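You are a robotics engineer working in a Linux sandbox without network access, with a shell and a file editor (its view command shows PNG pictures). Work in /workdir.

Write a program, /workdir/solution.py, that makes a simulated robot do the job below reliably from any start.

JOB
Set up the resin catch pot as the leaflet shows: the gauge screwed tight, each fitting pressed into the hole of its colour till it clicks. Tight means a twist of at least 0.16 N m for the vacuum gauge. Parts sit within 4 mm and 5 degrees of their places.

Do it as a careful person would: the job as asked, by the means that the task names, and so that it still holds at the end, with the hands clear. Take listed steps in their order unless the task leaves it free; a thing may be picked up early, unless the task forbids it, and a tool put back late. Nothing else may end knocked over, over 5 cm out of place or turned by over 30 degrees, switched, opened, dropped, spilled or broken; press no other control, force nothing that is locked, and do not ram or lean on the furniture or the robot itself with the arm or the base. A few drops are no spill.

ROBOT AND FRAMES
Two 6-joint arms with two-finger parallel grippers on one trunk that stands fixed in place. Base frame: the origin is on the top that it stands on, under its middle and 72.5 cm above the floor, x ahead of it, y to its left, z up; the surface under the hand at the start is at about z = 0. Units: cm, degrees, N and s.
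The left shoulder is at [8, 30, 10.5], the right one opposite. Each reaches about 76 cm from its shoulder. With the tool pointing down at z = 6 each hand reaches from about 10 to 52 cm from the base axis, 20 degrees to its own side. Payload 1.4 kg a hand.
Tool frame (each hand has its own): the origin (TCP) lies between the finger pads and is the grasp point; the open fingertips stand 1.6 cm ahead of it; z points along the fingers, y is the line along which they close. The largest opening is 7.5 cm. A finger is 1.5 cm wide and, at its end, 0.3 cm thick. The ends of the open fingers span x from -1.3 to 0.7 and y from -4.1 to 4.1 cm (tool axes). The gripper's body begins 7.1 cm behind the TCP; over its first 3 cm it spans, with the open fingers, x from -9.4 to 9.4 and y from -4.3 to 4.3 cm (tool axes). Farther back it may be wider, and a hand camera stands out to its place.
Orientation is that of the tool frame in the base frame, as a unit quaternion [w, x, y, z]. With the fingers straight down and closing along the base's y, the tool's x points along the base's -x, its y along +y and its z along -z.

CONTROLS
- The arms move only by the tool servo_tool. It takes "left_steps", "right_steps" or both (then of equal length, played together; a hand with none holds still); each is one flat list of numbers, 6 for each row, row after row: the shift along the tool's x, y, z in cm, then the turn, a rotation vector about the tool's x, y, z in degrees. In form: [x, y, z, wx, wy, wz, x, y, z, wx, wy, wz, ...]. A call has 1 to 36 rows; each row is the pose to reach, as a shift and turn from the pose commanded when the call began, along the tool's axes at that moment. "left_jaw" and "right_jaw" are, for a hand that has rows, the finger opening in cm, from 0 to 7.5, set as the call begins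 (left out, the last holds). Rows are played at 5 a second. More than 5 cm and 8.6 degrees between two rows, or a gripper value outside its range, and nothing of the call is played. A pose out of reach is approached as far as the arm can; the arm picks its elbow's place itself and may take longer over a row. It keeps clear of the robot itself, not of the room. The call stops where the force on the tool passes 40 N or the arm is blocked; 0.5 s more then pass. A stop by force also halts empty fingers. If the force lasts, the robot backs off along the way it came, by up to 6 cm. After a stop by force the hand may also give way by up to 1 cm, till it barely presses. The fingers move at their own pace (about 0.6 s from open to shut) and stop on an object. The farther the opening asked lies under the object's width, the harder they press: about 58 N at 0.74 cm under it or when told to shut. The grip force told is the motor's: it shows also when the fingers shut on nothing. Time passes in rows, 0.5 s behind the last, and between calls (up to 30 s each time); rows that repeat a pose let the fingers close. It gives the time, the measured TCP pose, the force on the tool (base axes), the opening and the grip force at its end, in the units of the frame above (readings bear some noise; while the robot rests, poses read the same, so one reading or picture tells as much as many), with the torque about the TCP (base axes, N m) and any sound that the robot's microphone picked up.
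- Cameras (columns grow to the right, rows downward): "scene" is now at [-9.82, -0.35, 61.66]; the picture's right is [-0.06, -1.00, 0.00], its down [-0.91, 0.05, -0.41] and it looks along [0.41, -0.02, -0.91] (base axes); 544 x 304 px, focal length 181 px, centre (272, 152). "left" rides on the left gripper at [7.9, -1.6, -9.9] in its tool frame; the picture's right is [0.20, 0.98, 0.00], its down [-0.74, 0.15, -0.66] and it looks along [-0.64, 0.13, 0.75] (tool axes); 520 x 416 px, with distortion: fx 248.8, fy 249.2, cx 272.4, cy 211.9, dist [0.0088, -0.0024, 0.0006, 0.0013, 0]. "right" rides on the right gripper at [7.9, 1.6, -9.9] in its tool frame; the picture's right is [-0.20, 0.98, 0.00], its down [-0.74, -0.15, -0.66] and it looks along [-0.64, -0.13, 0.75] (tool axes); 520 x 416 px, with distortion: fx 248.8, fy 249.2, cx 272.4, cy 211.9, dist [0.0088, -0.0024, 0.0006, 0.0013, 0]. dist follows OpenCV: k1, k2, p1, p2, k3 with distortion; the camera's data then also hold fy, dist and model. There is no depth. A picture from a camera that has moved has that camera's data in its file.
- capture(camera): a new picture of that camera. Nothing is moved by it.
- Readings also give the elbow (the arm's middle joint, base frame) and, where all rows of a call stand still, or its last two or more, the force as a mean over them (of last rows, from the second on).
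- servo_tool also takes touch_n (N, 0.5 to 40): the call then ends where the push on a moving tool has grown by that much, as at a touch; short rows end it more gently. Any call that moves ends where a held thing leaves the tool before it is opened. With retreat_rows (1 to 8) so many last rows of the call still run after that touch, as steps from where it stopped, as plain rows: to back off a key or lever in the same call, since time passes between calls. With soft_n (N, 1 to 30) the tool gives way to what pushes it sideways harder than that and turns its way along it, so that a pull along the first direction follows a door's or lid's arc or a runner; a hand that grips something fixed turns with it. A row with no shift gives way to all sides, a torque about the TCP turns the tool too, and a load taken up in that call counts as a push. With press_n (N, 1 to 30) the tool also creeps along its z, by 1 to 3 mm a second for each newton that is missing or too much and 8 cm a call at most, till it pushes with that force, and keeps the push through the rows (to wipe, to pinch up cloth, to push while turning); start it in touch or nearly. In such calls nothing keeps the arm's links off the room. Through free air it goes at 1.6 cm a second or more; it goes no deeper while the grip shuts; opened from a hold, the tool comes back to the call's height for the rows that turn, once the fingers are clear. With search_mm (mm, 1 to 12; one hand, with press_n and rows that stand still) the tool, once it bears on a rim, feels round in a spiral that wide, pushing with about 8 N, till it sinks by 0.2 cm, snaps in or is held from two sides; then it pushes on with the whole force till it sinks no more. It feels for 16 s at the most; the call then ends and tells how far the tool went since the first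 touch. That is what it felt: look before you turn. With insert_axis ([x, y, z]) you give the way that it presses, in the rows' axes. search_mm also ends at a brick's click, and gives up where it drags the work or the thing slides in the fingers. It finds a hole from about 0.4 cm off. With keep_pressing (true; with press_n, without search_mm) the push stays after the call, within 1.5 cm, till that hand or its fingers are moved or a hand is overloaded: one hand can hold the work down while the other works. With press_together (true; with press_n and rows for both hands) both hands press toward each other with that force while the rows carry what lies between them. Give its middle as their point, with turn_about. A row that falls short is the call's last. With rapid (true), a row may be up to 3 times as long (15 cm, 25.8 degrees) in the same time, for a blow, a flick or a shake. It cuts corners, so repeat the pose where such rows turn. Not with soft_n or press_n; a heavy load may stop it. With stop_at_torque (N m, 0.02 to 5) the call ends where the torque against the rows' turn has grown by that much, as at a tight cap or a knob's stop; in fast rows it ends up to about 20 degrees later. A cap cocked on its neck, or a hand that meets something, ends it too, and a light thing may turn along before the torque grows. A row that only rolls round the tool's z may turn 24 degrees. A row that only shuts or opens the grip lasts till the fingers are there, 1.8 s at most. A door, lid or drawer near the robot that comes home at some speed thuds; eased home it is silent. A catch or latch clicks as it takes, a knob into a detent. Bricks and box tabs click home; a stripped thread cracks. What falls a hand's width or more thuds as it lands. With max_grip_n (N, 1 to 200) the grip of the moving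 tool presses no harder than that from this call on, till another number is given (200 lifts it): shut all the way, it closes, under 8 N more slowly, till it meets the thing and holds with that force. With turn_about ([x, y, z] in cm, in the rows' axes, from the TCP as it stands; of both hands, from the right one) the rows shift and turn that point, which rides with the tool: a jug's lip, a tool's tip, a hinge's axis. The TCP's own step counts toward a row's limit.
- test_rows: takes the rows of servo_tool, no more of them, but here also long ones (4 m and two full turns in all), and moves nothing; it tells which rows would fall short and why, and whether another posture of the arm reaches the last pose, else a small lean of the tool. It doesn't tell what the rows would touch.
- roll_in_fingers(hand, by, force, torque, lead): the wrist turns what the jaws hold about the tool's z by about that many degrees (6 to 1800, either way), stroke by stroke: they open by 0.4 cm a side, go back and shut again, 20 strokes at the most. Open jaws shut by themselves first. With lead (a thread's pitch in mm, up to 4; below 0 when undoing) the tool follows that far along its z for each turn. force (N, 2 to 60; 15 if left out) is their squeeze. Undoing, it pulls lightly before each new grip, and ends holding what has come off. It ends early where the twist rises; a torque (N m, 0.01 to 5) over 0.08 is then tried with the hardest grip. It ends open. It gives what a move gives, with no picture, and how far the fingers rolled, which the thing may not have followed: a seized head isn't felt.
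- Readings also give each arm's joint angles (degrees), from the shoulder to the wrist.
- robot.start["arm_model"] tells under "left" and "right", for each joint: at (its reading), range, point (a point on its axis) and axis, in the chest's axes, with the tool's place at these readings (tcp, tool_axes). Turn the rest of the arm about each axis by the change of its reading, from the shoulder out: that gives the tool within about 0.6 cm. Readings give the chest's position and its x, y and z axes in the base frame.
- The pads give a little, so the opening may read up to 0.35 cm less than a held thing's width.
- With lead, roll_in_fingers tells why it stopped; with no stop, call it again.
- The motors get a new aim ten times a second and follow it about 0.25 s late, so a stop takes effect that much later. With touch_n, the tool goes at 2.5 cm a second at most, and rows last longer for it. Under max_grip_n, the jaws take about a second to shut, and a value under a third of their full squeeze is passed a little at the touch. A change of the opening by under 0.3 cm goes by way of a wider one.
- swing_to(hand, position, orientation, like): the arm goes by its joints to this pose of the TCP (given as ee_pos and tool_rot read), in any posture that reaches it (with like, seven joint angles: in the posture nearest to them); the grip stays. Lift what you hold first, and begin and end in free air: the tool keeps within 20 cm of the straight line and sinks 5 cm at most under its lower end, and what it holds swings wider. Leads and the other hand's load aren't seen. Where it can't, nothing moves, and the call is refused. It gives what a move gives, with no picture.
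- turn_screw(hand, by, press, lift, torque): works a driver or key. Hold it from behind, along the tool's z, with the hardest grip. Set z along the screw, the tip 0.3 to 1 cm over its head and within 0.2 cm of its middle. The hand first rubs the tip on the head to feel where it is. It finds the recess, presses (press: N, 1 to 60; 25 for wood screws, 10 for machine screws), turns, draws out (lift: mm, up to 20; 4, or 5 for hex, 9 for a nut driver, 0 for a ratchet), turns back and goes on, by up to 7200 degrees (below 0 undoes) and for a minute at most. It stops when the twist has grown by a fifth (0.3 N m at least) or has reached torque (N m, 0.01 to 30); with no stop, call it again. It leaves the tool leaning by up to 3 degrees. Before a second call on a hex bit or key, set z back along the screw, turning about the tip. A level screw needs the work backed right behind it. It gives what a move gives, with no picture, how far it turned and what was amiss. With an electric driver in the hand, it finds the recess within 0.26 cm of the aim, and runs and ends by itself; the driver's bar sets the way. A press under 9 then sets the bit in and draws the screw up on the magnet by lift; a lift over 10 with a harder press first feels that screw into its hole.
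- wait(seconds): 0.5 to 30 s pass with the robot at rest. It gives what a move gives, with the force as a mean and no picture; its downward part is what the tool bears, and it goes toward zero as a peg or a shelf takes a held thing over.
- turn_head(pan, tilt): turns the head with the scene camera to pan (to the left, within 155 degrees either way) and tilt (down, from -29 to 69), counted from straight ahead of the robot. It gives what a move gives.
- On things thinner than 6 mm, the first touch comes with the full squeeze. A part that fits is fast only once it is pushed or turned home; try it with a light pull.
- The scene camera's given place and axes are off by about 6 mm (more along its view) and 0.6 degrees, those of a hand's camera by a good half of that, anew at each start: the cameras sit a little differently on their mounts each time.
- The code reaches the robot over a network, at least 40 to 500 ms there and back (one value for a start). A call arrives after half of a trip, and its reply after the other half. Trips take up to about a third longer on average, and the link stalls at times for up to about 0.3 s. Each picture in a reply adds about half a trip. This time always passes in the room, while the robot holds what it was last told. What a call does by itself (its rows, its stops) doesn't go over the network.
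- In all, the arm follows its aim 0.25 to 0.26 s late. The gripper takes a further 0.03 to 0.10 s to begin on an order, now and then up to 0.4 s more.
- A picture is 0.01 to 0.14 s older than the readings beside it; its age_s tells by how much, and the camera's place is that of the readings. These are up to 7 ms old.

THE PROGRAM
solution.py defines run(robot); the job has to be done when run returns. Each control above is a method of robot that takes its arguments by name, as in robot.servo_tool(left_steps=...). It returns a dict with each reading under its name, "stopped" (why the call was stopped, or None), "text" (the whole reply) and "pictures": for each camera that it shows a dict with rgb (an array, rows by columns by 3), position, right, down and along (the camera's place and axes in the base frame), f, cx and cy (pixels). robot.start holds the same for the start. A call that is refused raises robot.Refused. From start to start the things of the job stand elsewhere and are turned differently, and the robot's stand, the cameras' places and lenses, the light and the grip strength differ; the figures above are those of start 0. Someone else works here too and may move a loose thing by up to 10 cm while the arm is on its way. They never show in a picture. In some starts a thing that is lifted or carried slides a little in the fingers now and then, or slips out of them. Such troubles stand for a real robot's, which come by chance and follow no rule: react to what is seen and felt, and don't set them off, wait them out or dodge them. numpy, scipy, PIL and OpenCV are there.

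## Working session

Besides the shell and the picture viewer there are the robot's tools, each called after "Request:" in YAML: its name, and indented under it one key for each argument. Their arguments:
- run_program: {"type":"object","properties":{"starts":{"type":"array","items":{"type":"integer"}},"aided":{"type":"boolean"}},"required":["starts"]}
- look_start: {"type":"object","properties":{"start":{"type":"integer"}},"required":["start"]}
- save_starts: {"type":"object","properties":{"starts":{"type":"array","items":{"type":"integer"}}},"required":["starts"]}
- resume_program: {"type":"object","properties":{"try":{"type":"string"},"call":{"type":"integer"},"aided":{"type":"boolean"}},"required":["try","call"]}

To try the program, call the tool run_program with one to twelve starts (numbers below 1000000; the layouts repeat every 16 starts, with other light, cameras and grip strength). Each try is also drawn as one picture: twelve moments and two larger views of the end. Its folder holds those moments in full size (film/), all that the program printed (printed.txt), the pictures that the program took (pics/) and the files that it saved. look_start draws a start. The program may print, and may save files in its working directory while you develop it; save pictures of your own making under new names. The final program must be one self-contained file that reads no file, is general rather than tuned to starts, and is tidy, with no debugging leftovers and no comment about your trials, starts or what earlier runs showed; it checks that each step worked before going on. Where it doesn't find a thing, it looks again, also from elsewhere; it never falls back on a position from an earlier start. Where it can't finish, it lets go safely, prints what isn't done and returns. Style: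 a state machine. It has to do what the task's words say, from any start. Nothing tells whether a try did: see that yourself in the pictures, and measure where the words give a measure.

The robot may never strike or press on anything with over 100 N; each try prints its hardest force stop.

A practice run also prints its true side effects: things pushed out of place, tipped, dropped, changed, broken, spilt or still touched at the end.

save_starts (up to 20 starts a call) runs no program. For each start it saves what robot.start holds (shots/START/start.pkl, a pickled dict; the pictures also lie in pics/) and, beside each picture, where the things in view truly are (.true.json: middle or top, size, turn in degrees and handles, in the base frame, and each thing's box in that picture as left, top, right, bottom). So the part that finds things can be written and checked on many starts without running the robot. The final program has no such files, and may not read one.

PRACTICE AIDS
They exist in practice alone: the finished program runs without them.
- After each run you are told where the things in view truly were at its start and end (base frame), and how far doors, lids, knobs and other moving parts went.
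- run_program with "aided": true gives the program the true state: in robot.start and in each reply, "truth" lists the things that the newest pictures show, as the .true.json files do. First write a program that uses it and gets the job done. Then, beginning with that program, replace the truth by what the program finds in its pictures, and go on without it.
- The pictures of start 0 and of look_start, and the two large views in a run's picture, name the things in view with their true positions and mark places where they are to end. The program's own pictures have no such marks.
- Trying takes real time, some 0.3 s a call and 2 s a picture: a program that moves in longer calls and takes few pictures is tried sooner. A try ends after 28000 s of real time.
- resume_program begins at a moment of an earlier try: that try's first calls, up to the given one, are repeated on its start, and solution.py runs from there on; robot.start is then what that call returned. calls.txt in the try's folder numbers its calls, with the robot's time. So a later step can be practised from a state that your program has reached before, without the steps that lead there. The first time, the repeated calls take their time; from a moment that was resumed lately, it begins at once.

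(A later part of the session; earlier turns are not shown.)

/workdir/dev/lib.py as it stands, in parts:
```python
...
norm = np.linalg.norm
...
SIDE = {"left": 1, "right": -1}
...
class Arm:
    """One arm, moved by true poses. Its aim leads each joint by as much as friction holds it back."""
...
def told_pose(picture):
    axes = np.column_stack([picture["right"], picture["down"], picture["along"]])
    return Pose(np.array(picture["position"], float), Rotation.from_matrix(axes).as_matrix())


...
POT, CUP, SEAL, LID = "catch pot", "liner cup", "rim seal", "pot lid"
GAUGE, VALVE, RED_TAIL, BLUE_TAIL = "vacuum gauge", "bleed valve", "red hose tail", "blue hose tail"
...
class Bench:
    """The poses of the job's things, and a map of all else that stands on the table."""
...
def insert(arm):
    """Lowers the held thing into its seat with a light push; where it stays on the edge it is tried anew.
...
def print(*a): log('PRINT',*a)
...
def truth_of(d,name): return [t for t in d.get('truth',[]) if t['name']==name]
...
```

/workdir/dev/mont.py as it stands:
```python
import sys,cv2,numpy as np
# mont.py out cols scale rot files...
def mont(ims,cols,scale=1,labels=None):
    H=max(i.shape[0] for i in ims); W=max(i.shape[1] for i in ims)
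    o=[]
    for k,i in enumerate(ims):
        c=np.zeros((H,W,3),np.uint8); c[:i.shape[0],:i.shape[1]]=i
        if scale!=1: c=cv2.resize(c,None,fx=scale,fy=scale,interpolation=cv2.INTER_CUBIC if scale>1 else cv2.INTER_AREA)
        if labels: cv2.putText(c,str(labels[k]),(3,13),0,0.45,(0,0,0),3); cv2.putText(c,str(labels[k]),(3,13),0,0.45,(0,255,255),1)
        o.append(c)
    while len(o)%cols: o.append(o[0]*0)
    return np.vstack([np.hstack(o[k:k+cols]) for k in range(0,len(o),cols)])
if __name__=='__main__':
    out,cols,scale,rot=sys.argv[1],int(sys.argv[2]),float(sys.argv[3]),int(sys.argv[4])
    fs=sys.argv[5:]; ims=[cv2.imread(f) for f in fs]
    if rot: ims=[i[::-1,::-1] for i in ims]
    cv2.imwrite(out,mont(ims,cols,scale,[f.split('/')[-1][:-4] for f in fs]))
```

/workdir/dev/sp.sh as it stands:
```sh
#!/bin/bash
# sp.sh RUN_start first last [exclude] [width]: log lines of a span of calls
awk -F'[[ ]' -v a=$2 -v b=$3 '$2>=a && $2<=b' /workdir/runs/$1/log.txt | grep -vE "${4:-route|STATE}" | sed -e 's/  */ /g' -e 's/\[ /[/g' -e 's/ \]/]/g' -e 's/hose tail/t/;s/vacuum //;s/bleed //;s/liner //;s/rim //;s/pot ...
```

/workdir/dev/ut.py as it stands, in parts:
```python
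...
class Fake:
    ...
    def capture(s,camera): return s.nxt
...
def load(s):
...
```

```bash
cd /workdir && sed -n 1,75p src/30_view.py; cat dev/hooks.py | head -120
```

```text
# ---------------------------------------------------------------- pictures and self-calibration

AREA = ((1.0, 77.0), (-54.0, 48.0))      # where on the table things are looked for: x and y


def told_pose(picture):
    axes = np.column_stack([picture["right"], picture["down"], picture["along"]])
    return Pose(np.array(picture["position"], float), Rotation.from_matrix(axes).as_matrix())


class View:
    """A picture with its camera's pose."""

    def __init__(self, picture, bench, arm=None):
        self.bench = bench
        self.rgb = np.ascontiguousarray(picture["rgb"], np.uint8)
        self.size = np.array(self.rgb.shape[1::-1])
        self.focal = np.array([picture["f"], picture.get("fy", picture["f"])])
        self.centre = np.array([picture["cx"], picture["cy"]]) - 0.5
        self.dist = np.array(picture.get("dist", np.zeros(5)), float)
        self.pose = told_pose(picture)
        self.side = arm.side if arm else None
        if arm:
            self.q, self.drive, self.width = arm.q, arm.drive, arm.width
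            self.place(arm)
        else:
            self.limbs = np.vstack([arm.limbs(arm.q) for arm in bench.arms])

    def place(self, arm):
        self.tool, mount = arm.errors.tool(self.q, self.drive), arm.mount
        self.pose = Pose(self.tool.at(mount.p), self.tool.R @ mount.R)

    def bent(self, flat):
        """What the lens adds to ideal image coordinates."""
        k1, k2, p1, p2, k3 = self.dist
        x, y = flat[..., 0], flat[..., 1]
        r2 = np.minimum(x * x + y * y, 3.0)
        radial = r2 * (k1 + r2 * (k2 + r2 * k3))
        return np.stack([x * radial + 2 * p1 * x * y + p2 * (r2 + 2 * x * x),
                         y * radial + 2 * p2 * x * y + p1 * (r2 + 2 * y * y)], -1)

    def project(self, points):
        local = self.pose.local(points)
        flat = np.clip(local[..., :2] / np.maximum(local[..., 2:], 1e-3), -8, 8)
        return (flat + self.bent(flat)) * self.focal + self.centre

    def flat(self, pixels):
        seen = (np.asarray(pixels, float) - self.centre) / self.focal
        return seen - self.bent(seen - self.bent(seen))

    def rays(self, pixels):
        flat = self.flat(pixels)
        return unit(np.concatenate([flat, np.ones_like(flat[..., :1])], -1)) @ self.pose.R.T

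    def on_level(self, pixels, height):
        """Where the rays of these pixels meet a horizontal plane."""
        rays = self.rays(pixels)
        return self.pose.p + rays * (height - self.pose.p[2]) / np.minimum(rays[..., 2:], -1e-3)

    def scale(self, point):
        """Pixels to the centimetre at a point."""
        return self.focal[0] / norm(point - self.pose.p, axis=-1)

    @cached_property
    def tints(self):
        return tint_masks(self.rgb * self.bench.balance[self.side])

    @cached_property
    def cues(self):
        return colour_cues(self.rgb)

    def hides(self, points, name):
        """Which points of a thing lie behind the robot or another thing, or before a ring of their own colour."""
        far = norm(points - self.pose.p, axis=1, keepdims=True)
        rays = ((points - self.pose.p) / far)[:, None]
import pickle as _pk, builtins as _bi, traceback as _tb
np.set_printoptions(precision=2,suppress=True,linewidth=220)
_REC=[]; _T=[0.0]; _LOGF=['log.txt']; _KEEP={}
def log(*a):
    with open(_LOGF[0],'a') as f: _bi.print(f'[{len(_REC)} {_T[0]:.0f}s]',*[round(float(x),2) if isinstance(x,(float,np.floating)) else x for x in a],file=f)
def print(*a): log('PRINT',*a)
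class _Spy:
    def __init__(s,r): s._r=r; s.start=r.start; s.Refused=r.Refused
    def __getattr__(s,n):
        f=getattr(s._r,n)
        def g(**k):
            try: d=f(**k)
            except s.Refused as e: _REC.append((n,k,str(e))); log('REFUSED',n,e); raise
            _REC.append((n,k,d)); _T[0]=d.get('time_s',_T[0])
            ex=[l for l in d['text'].splitlines() if not l.startswith(('time_s','left_','right_','chest','head pan','taken','left joints allow','right joints allow'))]
            if ex or d['stopped']: log('REPLY',n,d['stopped'],ex)
            return d
        return g
def truth_of(d,name): return [t for t in d.get('truth',[]) if t['name']==name]
_run=run
def run(robot):
    try: _run(_Spy(robot))
    except Exception as e: log("CRASH",_tb.format_exc()); _bi.print("CRASH",repr(e)[:100])
    finally:
        _pk.dump((robot.start,_REC),open('rec.pkl','wb')); _pk.dump(_KEEP,open('keep.pkl','wb'))
_FR=[1,0]
def true_now(name,near=None):
    "newest truth of a thing: centre in my frame, tilt, yaw"
    for n,k,d in _REC[::-1]:
        L=[] if isinstance(d,str) else truth_of(d,'hose tail' if 'tail' in name else name)
        if L:
            C=[(lambda z:np.array([z.real,z.imag,t['centre'][2]]))(_FR[0]*(t['centre'][0]+1j*t['centre'][1])+_FR[1]) for t in L]
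            i=0 if near is None else int(np.argmin([norm(c-near) for c in C]))
            return C[i],L[i]['tilt'],L[i]['yaw']+np.degrees(np.angle(_FR[0]))
def truly(name,pose):
    m=pose.at(SHAPES[name].middle); t=true_now(name,m)
    return '' if t is None else '| true-mine %s tilt %d/%.0f'%(t[0]-m,t[1],angle_between(pose.R[:,2],UP))
def relative(name,b):
    sup,seat=(POT,8.38*UP) if name==LID else SEATS[name]; t=true_now(name,b.things[name].p); u=true_now(sup)
    if t is None or u is None: return ''
    o=u[0]-(4.3 if sup==POT else 1.65)*UP+rot_z(u[2]+90)@seat
    return '| TRUE %s tilt %d yaw %d sup %d'%(t[0]-o-SHAPES[name].middle,t[1],wrapped(t[2]-u[2]),u[2])
def _start():
    import os; return os.getcwd().split('start')[-1].split('_')[0]
def surveyed(job):
    b=job.bench; A=[];B=[]
    for n in (POT,CUP,SEAL,LID,GAUGE,VALVE):
        t=true_now(n)
        if t and n in b.things:
            m=b.things[n].at(SHAPES[n].middle)
            if norm(m-t[0])<3.5: A.append(t[0][0]+1j*t[0][1]); B.append(m[0]+1j*m[1])
    if len(A)>2: A=np.array(A);B=np.array(B); r=np.vdot(A-A.mean(),B-B.mean()); r/=abs(r); _FR[:]=r,B.mean()-r*A.mean()
    _KEEP.update(values=[a.errors.values for a in job.arms],balance=b.balance,heights=b.heights,ends=b.mat_ends,frame=list(_FR),head=(job.head.p,job.head.R),things={n:(p.p,p.R) for n,p in b.things.items()})
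    _pk.dump(_KEEP,open(f'/workdir/cache/k{_start()}.pkl','wb'))
def cached_survey(job):
    import os; f=f'/workdir/cache/k{_start()}.pkl'
    if not os.path.exists(f): return _survey(job)
    K=_pk.load(open(f,'rb')); K.pop('lag',0); _KEEP.update(K); b=job.bench; _FR[:]=K['frame']
    job.robot.turn_head(pan=0,tilt=55)
    for a in job.arms: a.sweep(RAISED,jaw=.3); a.fix_aim(); a.sweep(PARKED*a.mirror)
    for a,v in zip(job.arms,K['values']): a.errors.values=v
    b.balance=K['balance']; b.mat_ends=K['ends']; b.set_heights(K['heights']); b.things={n:Pose(*p) for n,p in K['things'].items()}; job.head=Pose(*K['head']); b.label_seen=True
    job.missing=[n for n in MARKS if n not in b.things]
    return job.choose
_survey=Job.survey
if 'CACHED' in globals(): Job.survey=cached_survey
```

```bash
cd /workdir && cat > dev/t20.py <<'E'
import pickle,sys,numpy as np
np.set_printoptions(precision=2,suppress=True,linewidth=200)
st,R=pickle.load(open(f'runs/{sys.argv[1]}/rec.pkl','rb'))
for i in range(int(sys.argv[2]),int(sys.argv[3])+1):
    n,k,d=R[i-1]
    if isinstance(d,str): print(i,n,'REF'); continue
    if n=='capture':
        p=list(d['pictures'].values())[0]; print(i,n,k['camera'],np.array(p['position']),np.array(p['along']).round(3),p.get('age_s'),[ (np.array(t['centre'])) for t in d.get('truth',[]) if t['name']=='lid'], d['text'][:80].replace('\n',' '))
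    else:
        s='left' if 'left_steps' in k or k.get('hand')=='left' else 'right'
        print(i,n,len(k.get(s+'_steps',[]))//6,d['time_s'],d[s+'_ee_pos'],d[s+'_joint angles'],[ (np.array(t['centre'])) for t in d.get('truth',[]) if t['name']=='lid'])
E
python3 dev/t20.py 024_start122 190 207; python3 dev/t20.py 024_start122 127 133
```

```text
190 servo_tool 18 399.3 [23.65, -49.66, 23.37] [-48.2, -20.2, 0.0, 100.2, 64.3, 89.9, 0.0] []
191 servo_tool 24 405.0 [45.93, -10.4, 8.7] [46.4, 57.7, 0.0, 29.8, 62.5, 97.2, 13.2] []
192 capture left [35.07 -5.66 13.15] [ 0.87 -0.38 -0.32] 0.049 [] taken
193 servo_tool 4 407.3 [45.66, -10.27, 5.59] [46.5, 59.5, 0.0, 32.7, 60.9, 97.1, 13.2] []
194 servo_tool 4 408.9 [45.67, -10.13, 7.16] [46.4, 58.1, 0.0, 32.1, 61.9, 97.2, 13.2] []
195 servo_tool 5 410.8 [45.81, -10.21, 5.27] [46.5, 56.5, 0.0, 39.5, 55.8, 97.4, 13.1] []
196 capture left [35.03 -5.62 10.04] [ 0.86 -0.37 -0.34] 0.056 [] taken
197 servo_tool 4 413.2 [45.79, -10.14, 4.97] [46.3, 56.6, 0.0, 40.0, 55.5, 97.1, 13.2] []
198 servo_tool 4 414.8 [45.61, -9.93, 4.72] [46.3, 56.5, 0.0, 40.4, 55.9, 97.3, 13.2] []
199 servo_tool 4 416.5 [45.66, -9.89, 5.06] [46.3, 56.0, 0.0, 40.7, 55.7, 97.2, 13.1] []
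200 servo_tool 3 418.2 [45.59, -9.85, 5.07] [46.3, 55.9, 0.0, 40.9, 55.7, 97.3, 13.1] []
201 servo_tool 5 420.3 [45.76, -9.99, 8.37] [46.3, 58.7, 0.0, 28.2, 64.6, 97.3, 13.1] []
202 capture left [34.74 -5.13 12.49] [ 0.85 -0.36 -0.37] 0.04 [] taken
203 servo_tool 12 424.5 [37.46, 15.5, 16.29] [23.1, 3.7, 0.0, 92.7, 62.3, 76.1, -44.6] []
204 capture left [31.51 25.23 21.74] [ 0.48 -0.78 -0.4 ] 0.034 [] taken
205 servo_tool 19 430.0 [29.93, 13.15, 14.06] [33.5, -9.5, 0.0, 110.7, 55.1, 78.6, -34.1] []
206 capture left [23.98 23.02 19.36] [ 0.48 -0.79 -0.39] 0.031 [] taken
207 servo_tool 3 432.4 [29.94, 13.2, 13.97] [33.2, -9.5, 0.0, 110.9, 55.0, 78.4, -34.2] []
127 servo_tool 3 275.1 [45.72, -10.04, 5.18] [45.8, 55.7, 0.0, 41.3, 54.7, 91.8, -1.1] []
128 servo_tool 5 277.0 [45.6, -9.93, 7.44] [45.9, 59.4, 0.0, 28.6, 64.4, 91.8, -1.2] []
129 capture left [36.3  -2.9  12.55] [ 0.74 -0.56 -0.37] 0.033 [] taken
130 servo_tool 12 281.1 [37.25, 13.92, 16.61] [25.0, 7.7, 0.0, 87.0, 68.4, 73.1, -55.5] []
131 capture left [33.68 24.64 22.39] [ 0.29 -0.86 -0.43] 0.037 [] taken
132 servo_tool 17 286.4 [30.38, 12.34, 14.61] [33.7, -6.4, 0.0, 106.4, 59.0, 75.0, -46.7] []
133 capture left [26.69 23.19 20.01] [ 0.3  -0.87 -0.4 ] 0.053 [] taken
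```

```bash
cd /workdir && ./build.sh lib >/dev/null; ls; sed -n 1,40p dev/ut.py; cat build.sh; grep -n "^LID\|^POT\|LID, \|= \"" src/00_head.py | head
```

```text
__pycache__
build.sh
cache
dev
pics
runs
shots
solution.py
src
start0
tmp
import sys,pickle,glob,json,time
sys.path.insert(0,'/workdir/dev')
import lib
from lib import *
from builtins import print
from mont import mont
lib.log=lambda *a: print(*a)
def unpack(d):
    v=View.__new__(View)
    for k,x in d.items(): setattr(v,k,Pose(*x) if isinstance(x,tuple) else unpack(x) if isinstance(x,dict) else x)
    return v
def crop(v,c,rad,size=460,img=None,flip=True):
    u=v.project(np.array(c,float)); r=rad*v.focal[0]/v.pose.local(np.array(c,float))[2]; s=size/(2*r)*(-1 if flip and v.side else 1)
    M=np.array([[s,0,size/2-s*u[0]],[0,s,size/2-s*u[1]]])
    return cv2.warpAffine(v.rgb[...,::-1] if img is None else img,M,(size,size),flags=cv2.INTER_CUBIC),M
def dots(im,M,px,col=(0,255,0),r=1):
    for p in np.reshape(px,(-1,2))@M[:,:2].T+M[:,2]:
        if np.all(np.abs(p)<1e4): cv2.circle(im,(int(p[0]*16),int(p[1]*16)),int(r*16),col,-1,cv2.LINE_AA,4)
def out(ims,cols,scale=1,labels=None,name='a'): cv2.imwrite(f'/workdir/tmp/{name}.png',mont(ims,cols,scale,labels))
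class Fake:
    def __init__(s,start): s.start=start
    def capture(s,camera): return s.nxt
def replay_views(run):
    "all captures of a run as Views (uncalibrated arms)"
    import os
    if os.path.exists(run+'/rec.pkl'): start,rec=pickle.load(open(run+'/rec.pkl','rb')); rec=[r[2] for r in rec]
    else:
        rec=[r[4] for r in pickle.load(open(run+'/log.pkl','rb'))]; start=pickle.load(open('/workdir/shots/'+run.split('start')[-1]+'/start.pkl','rb'))
    f=Fake(start); B=Bench(); arms={s:Arm(f,s,B) for s in SIDE}; V=[]
    for d in rec:
        if isinstance(d,str): continue
        if 'time_s' in d: [a.read(d) for a in arms.values()]
        for c in d['pictures']:
            f.nxt=d; V.append(View(d["pictures"][c],B) if c=='scene' else arms[c].look())
    return list(arms.values()),V
def show(v,shape,pose,size=300,zoom=1.15):
    im,M=crop(v,pose.at(shape.height/2*UP),zoom*np.hypot(shape.radius,shape.height/2),size)
    p,n,c=shape.edges(v,pose); dots(im,M,v.project(pose.p+p@pose.R.T),r=.6); return im
SETS=[0,1,2,3,5,7,9,10,12,13,14,15]
def load(s):
#!/bin/bash
# build.sh dev [exp.py] | final
cd /workdir
join(){ for f in "$@"; do cat $f; echo; echo; done; }
if [ "$1" = final ]; then join src/*.py | grep -v '#DBG' | sed -e :a -e '/^\n*$/{$d;N;ba' -e '}' > solution.py
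else (echo "def run(robot): pass"; join src/*.py dev/hooks.py) > dev/lib.py; [ "$1" = lib ] || join src/*.py $2 dev/hooks.py > solution.py; fi
python3 -m py_compile solution.py
```

```bash
cd /workdir && cat > dev/t20.py <<'E'
import sys; sys.path.insert(0,'dev')
from ut import *
np.set_printoptions(precision=2,suppress=True,linewidth=200)
st,R=pickle.load(open(f'runs/{sys.argv[1]}/rec.pkl','rb'))
f=Fake(st); B=Bench(); arms={s:Arm(f,s,B) for s in SIDE}
for i in range(int(sys.argv[2]),int(sys.argv[3])+1):
    n,k,d=R[i-1]
    if isinstance(d,str): print(i,n,'REF'); continue
    T=[(np.array(t['centre'])) for t in d.get('truth',[]) if t['name']==LID]
    if n=='capture':
        p=list(d['pictures'].values())[0]; s=k['camera']
        if s!='scene': print(i,n,s,(told_pose(p)@arms[s].told_mount.inverse).p,p.get('age_s'),T)
    else:
        s='left' if 'left_steps' in k or k.get('hand')=='left' else 'right'
        print(i,n,len(k.get(s+'_steps',[]))//6,d['time_s'],d[s+'_ee_pos'],d[s+'_joint angles'],T)
E
python3 dev/t20.py 024_start122 190 207; python3 dev/t20.py 024_start122 127 133; grep -n "LID" src/00_head.py | head -3
```

```text
190 servo_tool 18 399.3 [23.65, -49.66, 23.37] [-48.2, -20.2, 0.0, 100.2, 64.3, 89.9, 0.0] [array([46.3, -7.8,  1.7])]
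191 servo_tool 24 405.0 [45.93, -10.4, 8.7] [46.4, 57.7, 0.0, 29.8, 62.5, 97.2, 13.2] [array([46.3, -7.8,  1.7])]
192 capture left [ 45.96 -10.33   8.61] 0.049 [array([46.3, -7.8,  1.7])]
193 servo_tool 4 407.3 [45.66, -10.27, 5.59] [46.5, 59.5, 0.0, 32.7, 60.9, 97.1, 13.2] [array([46.3, -7.8,  1.7])]
194 servo_tool 4 408.9 [45.67, -10.13, 7.16] [46.4, 58.1, 0.0, 32.1, 61.9, 97.2, 13.2] [array([46.3, -7.8,  1.7])]
195 servo_tool 5 410.8 [45.81, -10.21, 5.27] [46.5, 56.5, 0.0, 39.5, 55.8, 97.4, 13.1] [array([46.3, -7.8,  1.7])]
196 capture left [ 45.84 -10.17   5.21] 0.056 [array([46.3, -7.8,  1.7])]
197 servo_tool 4 413.2 [45.79, -10.14, 4.97] [46.3, 56.6, 0.0, 40.0, 55.5, 97.1, 13.2] [array([46.3, -7.8,  1.7])]
198 servo_tool 4 414.8 [45.61, -9.93, 4.72] [46.3, 56.5, 0.0, 40.4, 55.9, 97.3, 13.2] [array([46.3, -7.8,  1.7])]
199 servo_tool 4 416.5 [45.66, -9.89, 5.06] [46.3, 56.0, 0.0, 40.7, 55.7, 97.2, 13.1] [array([46.3, -7.8,  1.7])]
200 servo_tool 3 418.2 [45.59, -9.85, 5.07] [46.3, 55.9, 0.0, 40.9, 55.7, 97.3, 13.1] [array([46.3, -7.8,  1.7])]
201 servo_tool 5 420.3 [45.76, -9.99, 8.37] [46.3, 58.7, 0.0, 28.2, 64.6, 97.3, 13.1] [array([45.5, -7.1,  3.6])]
202 capture left [45.43 -9.55  7.29] 0.04 [array([45.3, -6.9,  3.2])]
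203 servo_tool 12 424.5 [37.46, 15.5, 16.29] [23.1, 3.7, 0.0, 92.7, 62.3, 76.1, -44.6] [array([38.8, 15.8, 15.4])]
204 capture left [37.62 15.58 16.22] 0.034 [array([38.1, 16. , 14.3])]
205 servo_tool 19 430.0 [29.93, 13.15, 14.06] [33.5, -9.5, 0.0, 110.7, 55.1, 78.6, -34.1] [array([30. , 14.4, 11. ])]
206 capture left [30.04 13.24 14.  ] 0.031 [array([30. , 14.4, 11. ])]
207 servo_tool 3 432.4 [29.94, 13.2, 13.97] [33.2, -9.5, 0.0, 110.9, 55.0, 78.4, -34.2] [array([30. , 14.4, 11. ])]
127 servo_tool 3 275.1 [45.72, -10.04, 5.18] [45.8, 55.7, 0.0, 41.3, 54.7, 91.8, -1.1] [array([46.3, -8. ,  1.7])]
128 servo_tool 5 277.0 [45.6, -9.93, 7.44] [45.9, 59.4, 0.0, 28.6, 64.4, 91.8, -1.2] [array([45. , -6.9,  2.1])]
129 capture left [45.63 -9.83  7.46] 0.033 [array([45.5, -7.3,  3.2])]
130 servo_tool 12 281.1 [37.25, 13.92, 16.61] [25.0, 7.7, 0.0, 87.0, 68.4, 73.1, -55.5] [array([38. , 14.6, 14.6])]
131 capture left [37.4  14.02 16.53] 0.037 [array([37.3, 14.9, 13.7])]
132 servo_tool 17 286.4 [30.38, 12.34, 14.61] [33.7, -6.4, 0.0, 106.4, 59.0, 75.0, -46.7] [array([30.4, 13.7, 11.2])]
133 capture left [30.52 12.4  14.55] 0.053 [array([30.4, 13.7, 11.2])]
```

```bash
cd /workdir && cat > solution.py <<'E'
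import numpy as np, time
def run(robot):
    f=open('log.txt','w')
    def tr(d): return [t['centre'] for t in d.get('truth',[]) if 'lid' in t['name']]
    print(robot.start['time_s'],robot.start['left_ee_pos'],tr(robot.start),file=f)
    for i in range(14):
        d=robot.capture(camera='left'); p=d['pictures']['left']
        print(i,np.round(p['position'],2),p['age_s'],tr(d),file=f)
    for i in range(4):
        d=robot.wait(seconds=0.5); print(d['time_s'],d['left_ee_pos'],tr(d),file=f)
E
```

```text
(no output)
```

Request:
resume_program:
  try: "024_start122"
  call: 203
  aided: true

```text
start 122: the program ran to its end; ended at 438 s after 18 calls; force stops 0; side effects: cp lid is still touched; picture: runs/025_start122/film.png
truly, at the start (base frame, cm): catch pot middle [30.7, 13.2, 4.3], turned -125.0 degrees; liner cup middle [47.0, 19.5, 3.3], turned -14.0 degrees; rim seal middle [28.0, -6.8, 0.7], turned -90.0 degrees; pot lid middle [46.3, -8.0, 1.7], turned -90.0 degrees; vacuum gauge middle [61.3, -22.6, 2.4], turned 84.0 degrees; hose tail middle [25.8, -30.3, 2.3], turned -42.0 degrees; hose tail middle [13.9, -7.6, 2.3], turned -142.0 degrees; bleed valve middle [25.2, -20.2, 1.8], turned 23.0 degrees; fittings block middle [41.7, -27.4, 0.9], turned -68.0 degrees; balsa core block middle [36.8, -49.5, 1.0], turned -93.0 degrees; cover nut middle [27.8, 55.0, 1.2], turned -90.0 degrees; leaflet middle [64.5, 8.0, 13.3], turned -90.0 degrees; balsa core block middle [36.8, -59.0, 1.0], turned -87.0 degrees; light cover middle [41.8, 61.0, 1.0], turned -90.0 degrees; plywood hard point middle [14.8, -49.5, 1.0], turned -94.0 degrees; cover nut middle [29.8, 61.0, 1.2], turned -90.0 degrees
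truly, at the end (base frame, cm): catch pot middle [30.7, 13.2, 4.3], turned -125.0 degrees; liner cup middle [30.7, 13.2, 4.2], turned -32.0 degrees; rim seal middle [30.7, 13.3, 8.3], turned -63.0 degrees; pot lid middle [37.2, 16.4, 13.1], turned -128.0 degrees; vacuum gauge middle [61.3, -22.6, 2.4], turned 84.0 degrees; hose tail middle [25.8, -30.3, 2.3], turned -42.0 degrees; hose tail middle [13.9, -7.6, 2.3], turned -142.0 degrees; bleed valve middle [25.2, -20.2, 1.8], turned 23.0 degrees; foam core block middle [25.8, -49.5, 1.0], turned -85.0 degrees; plywood hard point middle [14.8, -49.5, 1.0], turned -94.0 degrees; foam core block middle [25.8, -59.0, 1.0], turned -95.0 degrees; plywood hard point middle [14.8, -59.0, 1.0], turned -86.0 degrees; balsa core block middle [36.8, -49.5, 1.0], turned -93.0 degrees; balsa core block middle [36.8, -59.0, 1.0], turned -87.0 degrees; leaflet middle [64.5, 8.0, 13.3], turned -90.0 degrees; fittings block middle [41.7, -27.4, 0.9], turned -68.0 degrees
```

```bash
cd /workdir && cat runs/025_start122/log.txt; tail -22 runs/025_start122/calls.txt | cut -c1-120
```

```text
424.5 [37.47, 15.49, 16.31] [[38.8, 15.8, 15.4]]
0 [31.52 25.21 21.73] 0.034 [[38.1, 16.0, 14.3]]
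1 [31.47 25.24 21.57] 0.049 [[37.3, 16.3, 13.1]]
2 [31.49 25.23 21.57] 0.03 [[37.3, 16.3, 13.1]]
3 [31.49 25.23 21.57] 0.037 [[37.3, 16.3, 13.1]]
4 [31.49 25.24 21.56] 0.045 [[37.3, 16.3, 13.1]]
5 [31.48 25.24 21.56] 0.032 [[37.3, 16.3, 13.1]]
6 [31.48 25.24 21.56] 0.037 [[37.3, 16.3, 13.1]]
7 [31.48 25.25 21.56] 0.054 [[37.3, 16.3, 13.1]]
8 [31.48 25.25 21.56] 0.042 [[37.3, 16.3, 13.1]]
9 [31.47 25.25 21.56] 0.04 [[37.3, 16.3, 13.1]]
10 [31.47 25.26 21.55] 0.047 [[37.3, 16.3, 13.1]]
11 [31.47 25.26 21.55] 0.032 [[37.3, 16.3, 13.1]]
12 [31.47 25.26 21.55] 0.049 [[37.3, 16.4, 13.1]]
13 [31.46 25.26 21.55] 0.034 [[37.3, 16.4, 13.1]]
433.6 [37.45, 15.52, 16.08] [[37.3, 16.4, 13.1]]
435.0 [37.45, 15.53, 16.08] [[37.3, 16.4, 13.1]]
436.4 [37.44, 15.53, 16.07] [[37.3, 16.4, 13.1]]
437.7 [37.44, 15.54, 16.07] [[37.2, 16.4, 13.1]]
200 418.2 s servo_tool
201 420.3 s servo_tool
202 420.7 s capture
203 424.5 s servo_tool
204 424.9 s capture
205 425.5 s capture
206 426.0 s capture
207 426.6 s capture
208 427.1 s capture
209 427.6 s capture
210 428.2 s capture
211 428.8 s capture
212 429.3 s capture
213 429.9 s capture
214 430.4 s capture
215 431.0 s capture
216 431.6 s capture
217 432.1 s capture
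218 433.6 s wait
219 435.0 s wait
220 436.4 s wait
221 437.7 s wait
```

```bash
cd /workdir && cat > dev/t21.py <<'E'
import sys; sys.path.insert(0,'dev')
from ut import *
np.set_printoptions(precision=2,suppress=True,linewidth=200)
rows=[]
for run in sorted(glob.glob('runs/02[0134]_*/rec.pkl')):
    st,R=pickle.load(open(run,'rb'))
    f=Fake(st); B=Bench(); arms={s:Arm(f,s,B) for s in SIDE}; last=None; D=[]; prev=st; trips=[]
    for i,(n,k,d) in enumerate(R):
        if isinstance(d,str): continue
        if n=='capture':
            s=k['camera']
            if s!='scene' and last is not None and s+'_steps' in last[0]:
                p=d['pictures'][s]; e=norm((told_pose(p)@arms[s].told_mount.inverse).p-last[1][s+'_ee_pos'])
                nr=len(last[0][s+'_steps'])//6
                dq=np.abs(np.array(last[1][s+'_joint angles'])-last[2][s+'_joint angles'])[[0,1,3,4]]
                D.append(e); rows.append((e,nr,*dq,i,len(rows)))
            last=None
        else:
            if last is not None and n=='servo_tool': trips.append(d['time_s']-prev['time_s']-0.5-0.2*max(len(k.get(s+'_steps',[]))//6 for s in SIDE))
            last=(k,d,prev); prev=d
    D=np.array(D); print(run[5:-8],len(D),'trip %.2f'%np.median(trips),np.percentile(D,[50,75,90,100]),'survey',np.percentile(D[:22],[50,100]))
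pickle.dump(rows,open('tmp/osc.pkl','wb'))
E
python3 dev/t21.py
```

```text
020_start14 92 trip 0.20 [0.07 0.09 0.13 0.19] survey [0.07 0.19]
020_start15 95 trip 0.30 [0.08 0.1  0.14 0.19] survey [0.09 0.19]
020_start2 62 trip 0.20 [0.09 0.12 0.16 0.21] survey [0.07 0.15]
020_start3 90 trip 0.20 [0.07 0.08 0.11 0.2 ] survey [0.08 0.2 ]
020_start4 99 trip 0.10 [0.09 0.11 0.14 0.18] survey [0.1  0.17]
020_start6 83 trip 0.30 [0.1  0.14 0.17 0.26] survey [0.11 0.26]
021_start16 101 trip 0.50 [0.08 0.13 0.15 0.25] survey [0.08 0.25]
021_start21 76 trip 0.20 [0.07 0.09 0.15 0.23] survey [0.09 0.23]
021_start24 83 trip 0.20 [0.07 0.1  0.14 0.23] survey [0.09 0.23]
021_start25 80 trip 0.20 [0.07 0.09 0.12 0.15] survey [0.08 0.15]
021_start27 96 trip 0.40 [0.1  0.15 0.17 0.24] survey [0.11 0.24]
021_start29 117 trip 0.20 [0.09 0.14 0.18 0.25] survey [0.14 0.23]
021_start33 93 trip 0.20 [0.08 0.11 0.14 0.19] survey [0.11 0.19]
021_start39 76 trip 0.10 [0.07 0.11 0.15 0.26] survey [0.1  0.21]
023_start116 92 trip 0.20 [0.06 0.08 0.11 0.16] survey [0.05 0.15]
023_start119 76 trip 0.10 [0.09 0.13 0.18 0.24] survey [0.1  0.23]
024_start120 85 trip 0.10 [0.07 0.09 0.14 0.22] survey [0.08 0.22]
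024_start121 78 trip 0.40 [0.06 0.09 0.12 0.15] survey [0.08 0.15]
024_start122 177 trip 0.40 [0.13 0.18 0.22 1.21] survey [0.14 0.27]
024_start123 88 trip 0.30 [0.08 0.1  0.14 0.19] survey [0.08 0.19]
024_start124 103 trip 0.20 [0.06 0.1  0.14 0.23] survey [0.08 0.23]
024_start125 99 trip 0.10 [0.07 0.11 0.13 0.17] survey [0.08 0.17]
024_start126 87 trip 0.30 [0.1  0.14 0.17 0.27] survey [0.12 0.23]
024_start127 107 trip 0.20 [0.1  0.15 0.19 0.36] survey [0.1  0.26]
```

```bash
cd /workdir && cat > dev/t21.py <<'E'
import sys; sys.path.insert(0,'dev')
from ut import *
np.set_printoptions(precision=2,suppress=True,linewidth=200)
for run in sorted(glob.glob('runs/02[0134]_*/rec.pkl')):
    st,R=pickle.load(open(run,'rb'))
    last=None; prev=st; o=[]
    for i,(n,k,d) in enumerate(R):
        if isinstance(d,str): continue
        if n=='capture':
            s=k['camera']
            if s!='scene' and last is not None and s+'_steps' in last[0]:
                for nm in (CUP,SEAL,LID,GAUGE,VALVE):
                    a=truth_of(last[1],nm); b=truth_of(d,nm)
                    if a and b:
                        e=norm(np.array(a[0]['centre'])-b[0]['centre'])
                        if e>0.2: o.append((i+1,nm[-4:],round(e,2)))
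            last=None
        else: last=(k,d,prev); prev=d
    print(run[5:-8],o)
E
python3 dev/t21.py | sed 's/np.float64//g'
```

```text
020_start14 []
020_start15 []
020_start2 []
020_start3 []
020_start4 []
020_start6 []
021_start16 []
021_start21 []
021_start24 []
021_start25 []
021_start27 []
021_start29 []
021_start33 []
021_start39 []
023_start116 []
023_start119 []
024_start120 []
024_start121 []
024_start122 [(129, ' lid', (1.27)), (131, ' lid', (1.18)), (202, ' lid', (0.49)), (204, ' lid', (1.32)), (256, ' lid', (0.24))]
024_start123 []
024_start124 []
024_start125 []
024_start126 []
024_start127 [(402, 'alve', (0.4))]
```

```bash
cd /workdir && dev/sp.sh 024_start122 600 811 settle | cut -c1-200 | head -110
```

```text
600 in hand red t [-.02 -.04 .02] [-.05 .73 .02] [.97] .92 | true-mine [.11 .02 -.06] tilt 1/0
607 sight red t [.28 .3 .01] [-.01 .02 -.] [.93] | true-mine [-.05 .01 .04] tilt 0/0
607 STATE choose red t
608 moved? {'atch pot': .74, 'ose tail': nan}
608 STATE pick red t
608 plan red t left lean 20.0 bite .3 cost 4.88 home
608 route right .3 2 [2.95 4.1]
609 route left .3 4 [4.1 2.85]
611 sight red t [-.25 .03 -.02] [.02 .01 -.] [.95] | true-mine [.2 -.02 .06] tilt 0/0
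614 sight red t [.13 . -.01] [.04 .01 -.] [.94 .93] | true-mine [.07 -.02 .06] tilt 0/0
617 grip .92 54.0
619 in hand red t [-.06 -.09 .31] [-.07 -.59 .02] [.95] .92 | true-mine [.19 -.08 -.38] tilt 3/1
619 STATE place red t
619 route left .3 4 [2.93 1.41]
621 in hand red t [-. -.01 .01] [-.06 .04 .02] [.94] .92 | true-mine [.42 .04 -.04] tilt 3/0
621 sight lid [-.21 .01 -.01] [.02 -.04 .02] [.86] | true-mine [.28 .05 .17] tilt 0/0
623 in hand red t [.02 -. -.06] [-.04 -.27 .01] [.77] .92 | true-mine [.26 -.07 -.23] tilt 3/1
623 sight lid [.19 .01 .07] [-.01 -.08 .21] [.84 .82] | true-mine [.09 .04 .11] tilt 0/0
628 in hand red t [.01 .01 -.4] [-.01 -.12 .] [.77] .92 | true-mine [.31 -.13 .45] tilt 4/1
628 sight lid [-.17 .08 -.09] [-.02 -. .09] [.81 .8] | true-mine [.26 -.04 .2] tilt 0/0
628 down red t [.23 -.14 .72] [-1.9 1.8 5.7] | TRUE [.23 -.21 1.] tilt 4 yaw -131 sup -129
628 STATE press red t
629 press 8 [-. -.05 .07] [-2. 1.9 4.8] | TRUE [.23 -.21 1.] tilt 4 yaw -131 sup -129
630 press 11 [-.03 -.06 .02] [.2 1.3 10.7] | TRUE [.23 -.21 1.] tilt 4 yaw -131 sup -129
631 press 14 [-.06 -.04 -.03] [-2.1 .3 12.1] | TRUE [.23 -.21 1.] tilt 4 yaw -131 sup -129
632 press 17 [-.09 -.03 -.1] [-2.3 1.3 14.4] | TRUE [.23 -.21 1.] tilt 4 yaw -131 sup -129
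633 press 20 [-.12 -.02 -.16] [-2. 1.2 16.4] | TRUE [.23 -.11 1.] tilt 4 yaw -131 sup -129
634 press 23 [-.17 -. -.45] [-2. 1.4 18.5] | TRUE [.23 -.11 1.] tilt 4 yaw -131 sup -129
635 press 26 [-.13 -.02 -.51] [-3.4 1.6 21.9] | TRUE [.23 -.11 1.] tilt 4 yaw -131 sup -129
637 SETBACK the red t does not click
637 STATE recover red t
639 STATE choose red t
640 moved? {'atch pot': .78, 'ose tail': nan}
640 STATE pick red t
640 plan red t left lean 2.5 bite .3 cost 7.5 home
640 route left .3 4 [2.25 1.66]
642 sight red t [-.3 -.35 -.01] [. -. .] [.5] | true-mine [-1.85 1.83 -.22] tilt 90/0
645 sight red t [-.21 .07 .02] [-.01 -. .] [.47 .39] | true-mine [-1.65 1.76 -.24] tilt 90/0
647 grip .0 39.8
648 SETBACK the fingers have missed the red t
648 STATE recover red t
650 STATE choose red t
651 moved? {'atch pot': .79, 'ose tail': nan}
651 STATE pick red t
651 plan red t left lean 20.0 bite .8 cost 9.41 home
651 route left .09 4 [1.81 2.13]
653 sight red t [-.5 -1.04 .08] [.01 -. .] [.11] | true-mine [-1.23 2.3 -.33] tilt 90/0
653 sight red t [-.73 -.86 .06] [.01 .01 -.] [.18] | true-mine [-1. 2.12 -.3] tilt 90/0
653 SETBACK the red t is not where it was
653 STATE recover red t
655 STATE choose red t
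656 moved? {'atch pot': .79, 'ose tail': nan}
656 STATE search red t
656 route left .3 2 [2.76 4.1]
658 route left 1.4 2 [4.1 4.1]
660 route left 1.4 2 [4.1 4.1]
662 identify red t [29.1 19.17 11.04] [-.96 .28 -.] [.87 .96 .82] [.54 .82 .83]
662 found red t .86 [31.26 18.53 11.04] | true-mine [.06 -.23 -.04] tilt 90/90
662 STATE choose red t
663 moved? {'atch pot': .73, 'ose tail': nan}
663 STATE pick red t
663 plan red t left lean -65.0 bite .8 cost 22.62 (array([28., -10., 1.]), array([-.5 , .87, .]))
663 route left .23 2 [4.1 .36]
665 sight red t [-.2 -.18 -.02] [-. -.01 -.68] [.91] | true-mine [.25 -.07 -.02] tilt 90/90
668 sight red t [.02 -.09 .01] [. . -.32] [.81 .91] | true-mine [.22 .01 -.03] tilt 90/90
669 grip .9 54.0
671 in hand red t [. . .] [-. -. .] [nan] .9 | true-mine [.39 -.2 .04] tilt 89/90
671 STATE relay red t
671 route left .3 4 [1.36 2.73]
674 in hand red t [-.09 -.05 .11] [.05 .3 -.] [.88] .9 | true-mine [.36 -.12 -.16] tilt 89/90
681 STATE choose red t
682 moved? {'atch pot': .73, 'ose tail': nan}
682 STATE search red t
682 route left .16 4 [3.63 4.1]
684 route right 1.4 2 [4.1 4.1]
686 route right 1.4 2 [4.1 4.1]
688 route right 1.4 2 [4.1 4.1]
689 route left .12 4 [4.1 4.1]
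691 route left 1.39 2 [4.09 4.1]
693 identify red t [27.8 -7.97 .98] [-.5 .87 -.] [.86 .87 .77] [.41 .84 .84]
693 found red t .83 [28.92 -9.92 .98] | true-mine [.06 -.03 .02] tilt 90/90
693 STATE choose red t
694 moved? {'atch pot': .74, 'ose tail': .84}
694 STATE pick red t
694 plan red t left lean -42.5 bite .8 cost 15.01 (array([20., -11., .]), array([., ., 1.]))
694 route left 1.26 2 [4.1 4.1]
696 sight red t [.12 -.2 .03] [-.02 -.01 -.5] [.87] | true-mine [-.08 .16 -.01] tilt 90/90
699 sight red t [-.14 -.09 -.09] [-.03 -.02 -.45] [.77 .89] | true-mine [.05 .24 .08] tilt 90/90
701 grip .9 54.4
703 in hand red t [-.03 -.02 -.26] [.04 .21 .02] [.26] .9 | true-mine [.66 -1. 1.09] tilt 103/90
703 STATE relay red t
703 route left .24 4 [2.11 2.7]
706 in hand red t [-.09 .05 .02] [-.09 .6 -.03] [.27] .9 | true-mine [1.31 .6 -1.26] tilt 14/0
716 sight red t [-.03 -.65 -.] [. -. .] [.1] | true-mine [-1.61 -.89 -1.25] tilt 90/0
716 sight red t [-.03 -1.1 -.01] [. . .] [.65] | true-mine [-1.61 -.45 -1.24] tilt 90/0
716 STATE choose red t
717 moved? {'atch pot': .71, 'ose tail': nan}
717 STATE pick red t
717 plan red t left lean 20.0 bite .3 cost 6.87 home
717 route left .14 4 [4.1 2.85]
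719 sight red t [-.22 .14 -.02] [-.01 -.01 .] [.28] | true-mine [-1.39 -.58 -1.23] tilt 90/0
719 sight red t [-.41 .25 -.07] [-.01 -.02 -.] [.26] | true-mine [-1.2 -.69 -1.18] tilt 90/0
719 SETBACK the red t is not where it was
719 STATE recover red t
721 STATE choose red t
722 moved? {'atch pot': nan, 'ose tail': .53}
722 STATE search red t
722 route left 1.4 2 [4.1 4.1]
724 route left .04 4 [4.1 4.1]
726 route left .34 2 [4.1 3.66]
```

```bash
cd /workdir && cat dev/ed.py; grep -n "SEATS" -A8 src/00_head.py src/40_shapes.py | head -40; sed -n 1,60p src/00_head.py
```

```text
def sub(f,a,b):
    f='/workdir/'+f; s=open(f).read(); assert a in s,(f,a); open(f,'w').write(s.replace(a,b))
def cut(f,a,b,new):
    f='/workdir/'+f; s=open(f).read(); i=s.index(a); j=s.index(b,i) if b else len(s); open(f,'w').write(s[:i]+new+s[j:])
src/40_shapes.py:145:SEATS = {CUP: (POT, 0.85 * UP), SEAL: (POT, 7.63 * UP), LID: (SEAL, 0.75 * UP), GAUGE: (LID, 2.65 * UP),
src/40_shapes.py-146-         **{name: (LID, hole + 0.6 * UP) for name, hole in HOLES.items()}}      # what each part sits on, and where
src/40_shapes.py-147-NAMES = {shape: name for name, shape in SHAPES.items()}
src/40_shapes.py-148-
src/40_shapes.py-149-
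src/40_shapes.py-150-# ---------------------------------------------------------------- fitting a thing's pose to pictures
src/40_shapes.py-151-
src/40_shapes.py-152-def best_peaks(strength, offsets, worth):
src/40_shapes.py-153-    """For each row the place and height of the peak that is worth most."""
"""Sets up the resin catch pot: liner cup, rim seal, lid, vacuum gauge, three fittings.

The arms first calibrate themselves on pictures of the table. Each part is then found by fitting its
outline to pictures, carried to its seat, and checked there. The state machine is the class Job, at the end.

Lengths are in cm, angles in degrees, forces in N, all in the robot's base frame.
"""
import itertools
import re
from collections import Counter
from contextlib import suppress
from dataclasses import dataclass
from functools import cached_property

import cv2
import numpy as np
from scipy import ndimage, sparse
from scipy.linalg import block_diag
from scipy.sparse.csgraph import connected_components
from scipy.spatial import KDTree
from scipy.spatial.transform import Rotation


class Setback(Exception):
    """A step did not work and may be tried again."""


class Lost(Setback):
    """A thing is not where it was."""

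    def __init__(self, name):
        super().__init__(f"the {name} is not where it was")
        self.name = name


# ---------------------------------------------------------------- geometry

UP = np.array([0.0, 0.0, 1.0])
FINGERS_DOWN = np.diag([-1.0, 1.0, -1.0])
norm = np.linalg.norm


def unit(v):
    return v / np.maximum(norm(v, axis=-1, keepdims=True), 1e-9)


def about_axis(index, angle):
    """Rotation matrices about a coordinate axis."""
    c, s = np.cos(np.radians(angle)), np.sin(np.radians(angle))
    i, j = (index + 1) % 3, (index + 2) % 3
    m = np.zeros(np.shape(angle) + (3, 3))
    m[..., index, index] = 1
    m[..., i, i] = m[..., j, j] = c
    m[..., i, j], m[..., j, i] = -s, s
    return m


def rot_y(angle):
    return about_axis(1, angle)
```

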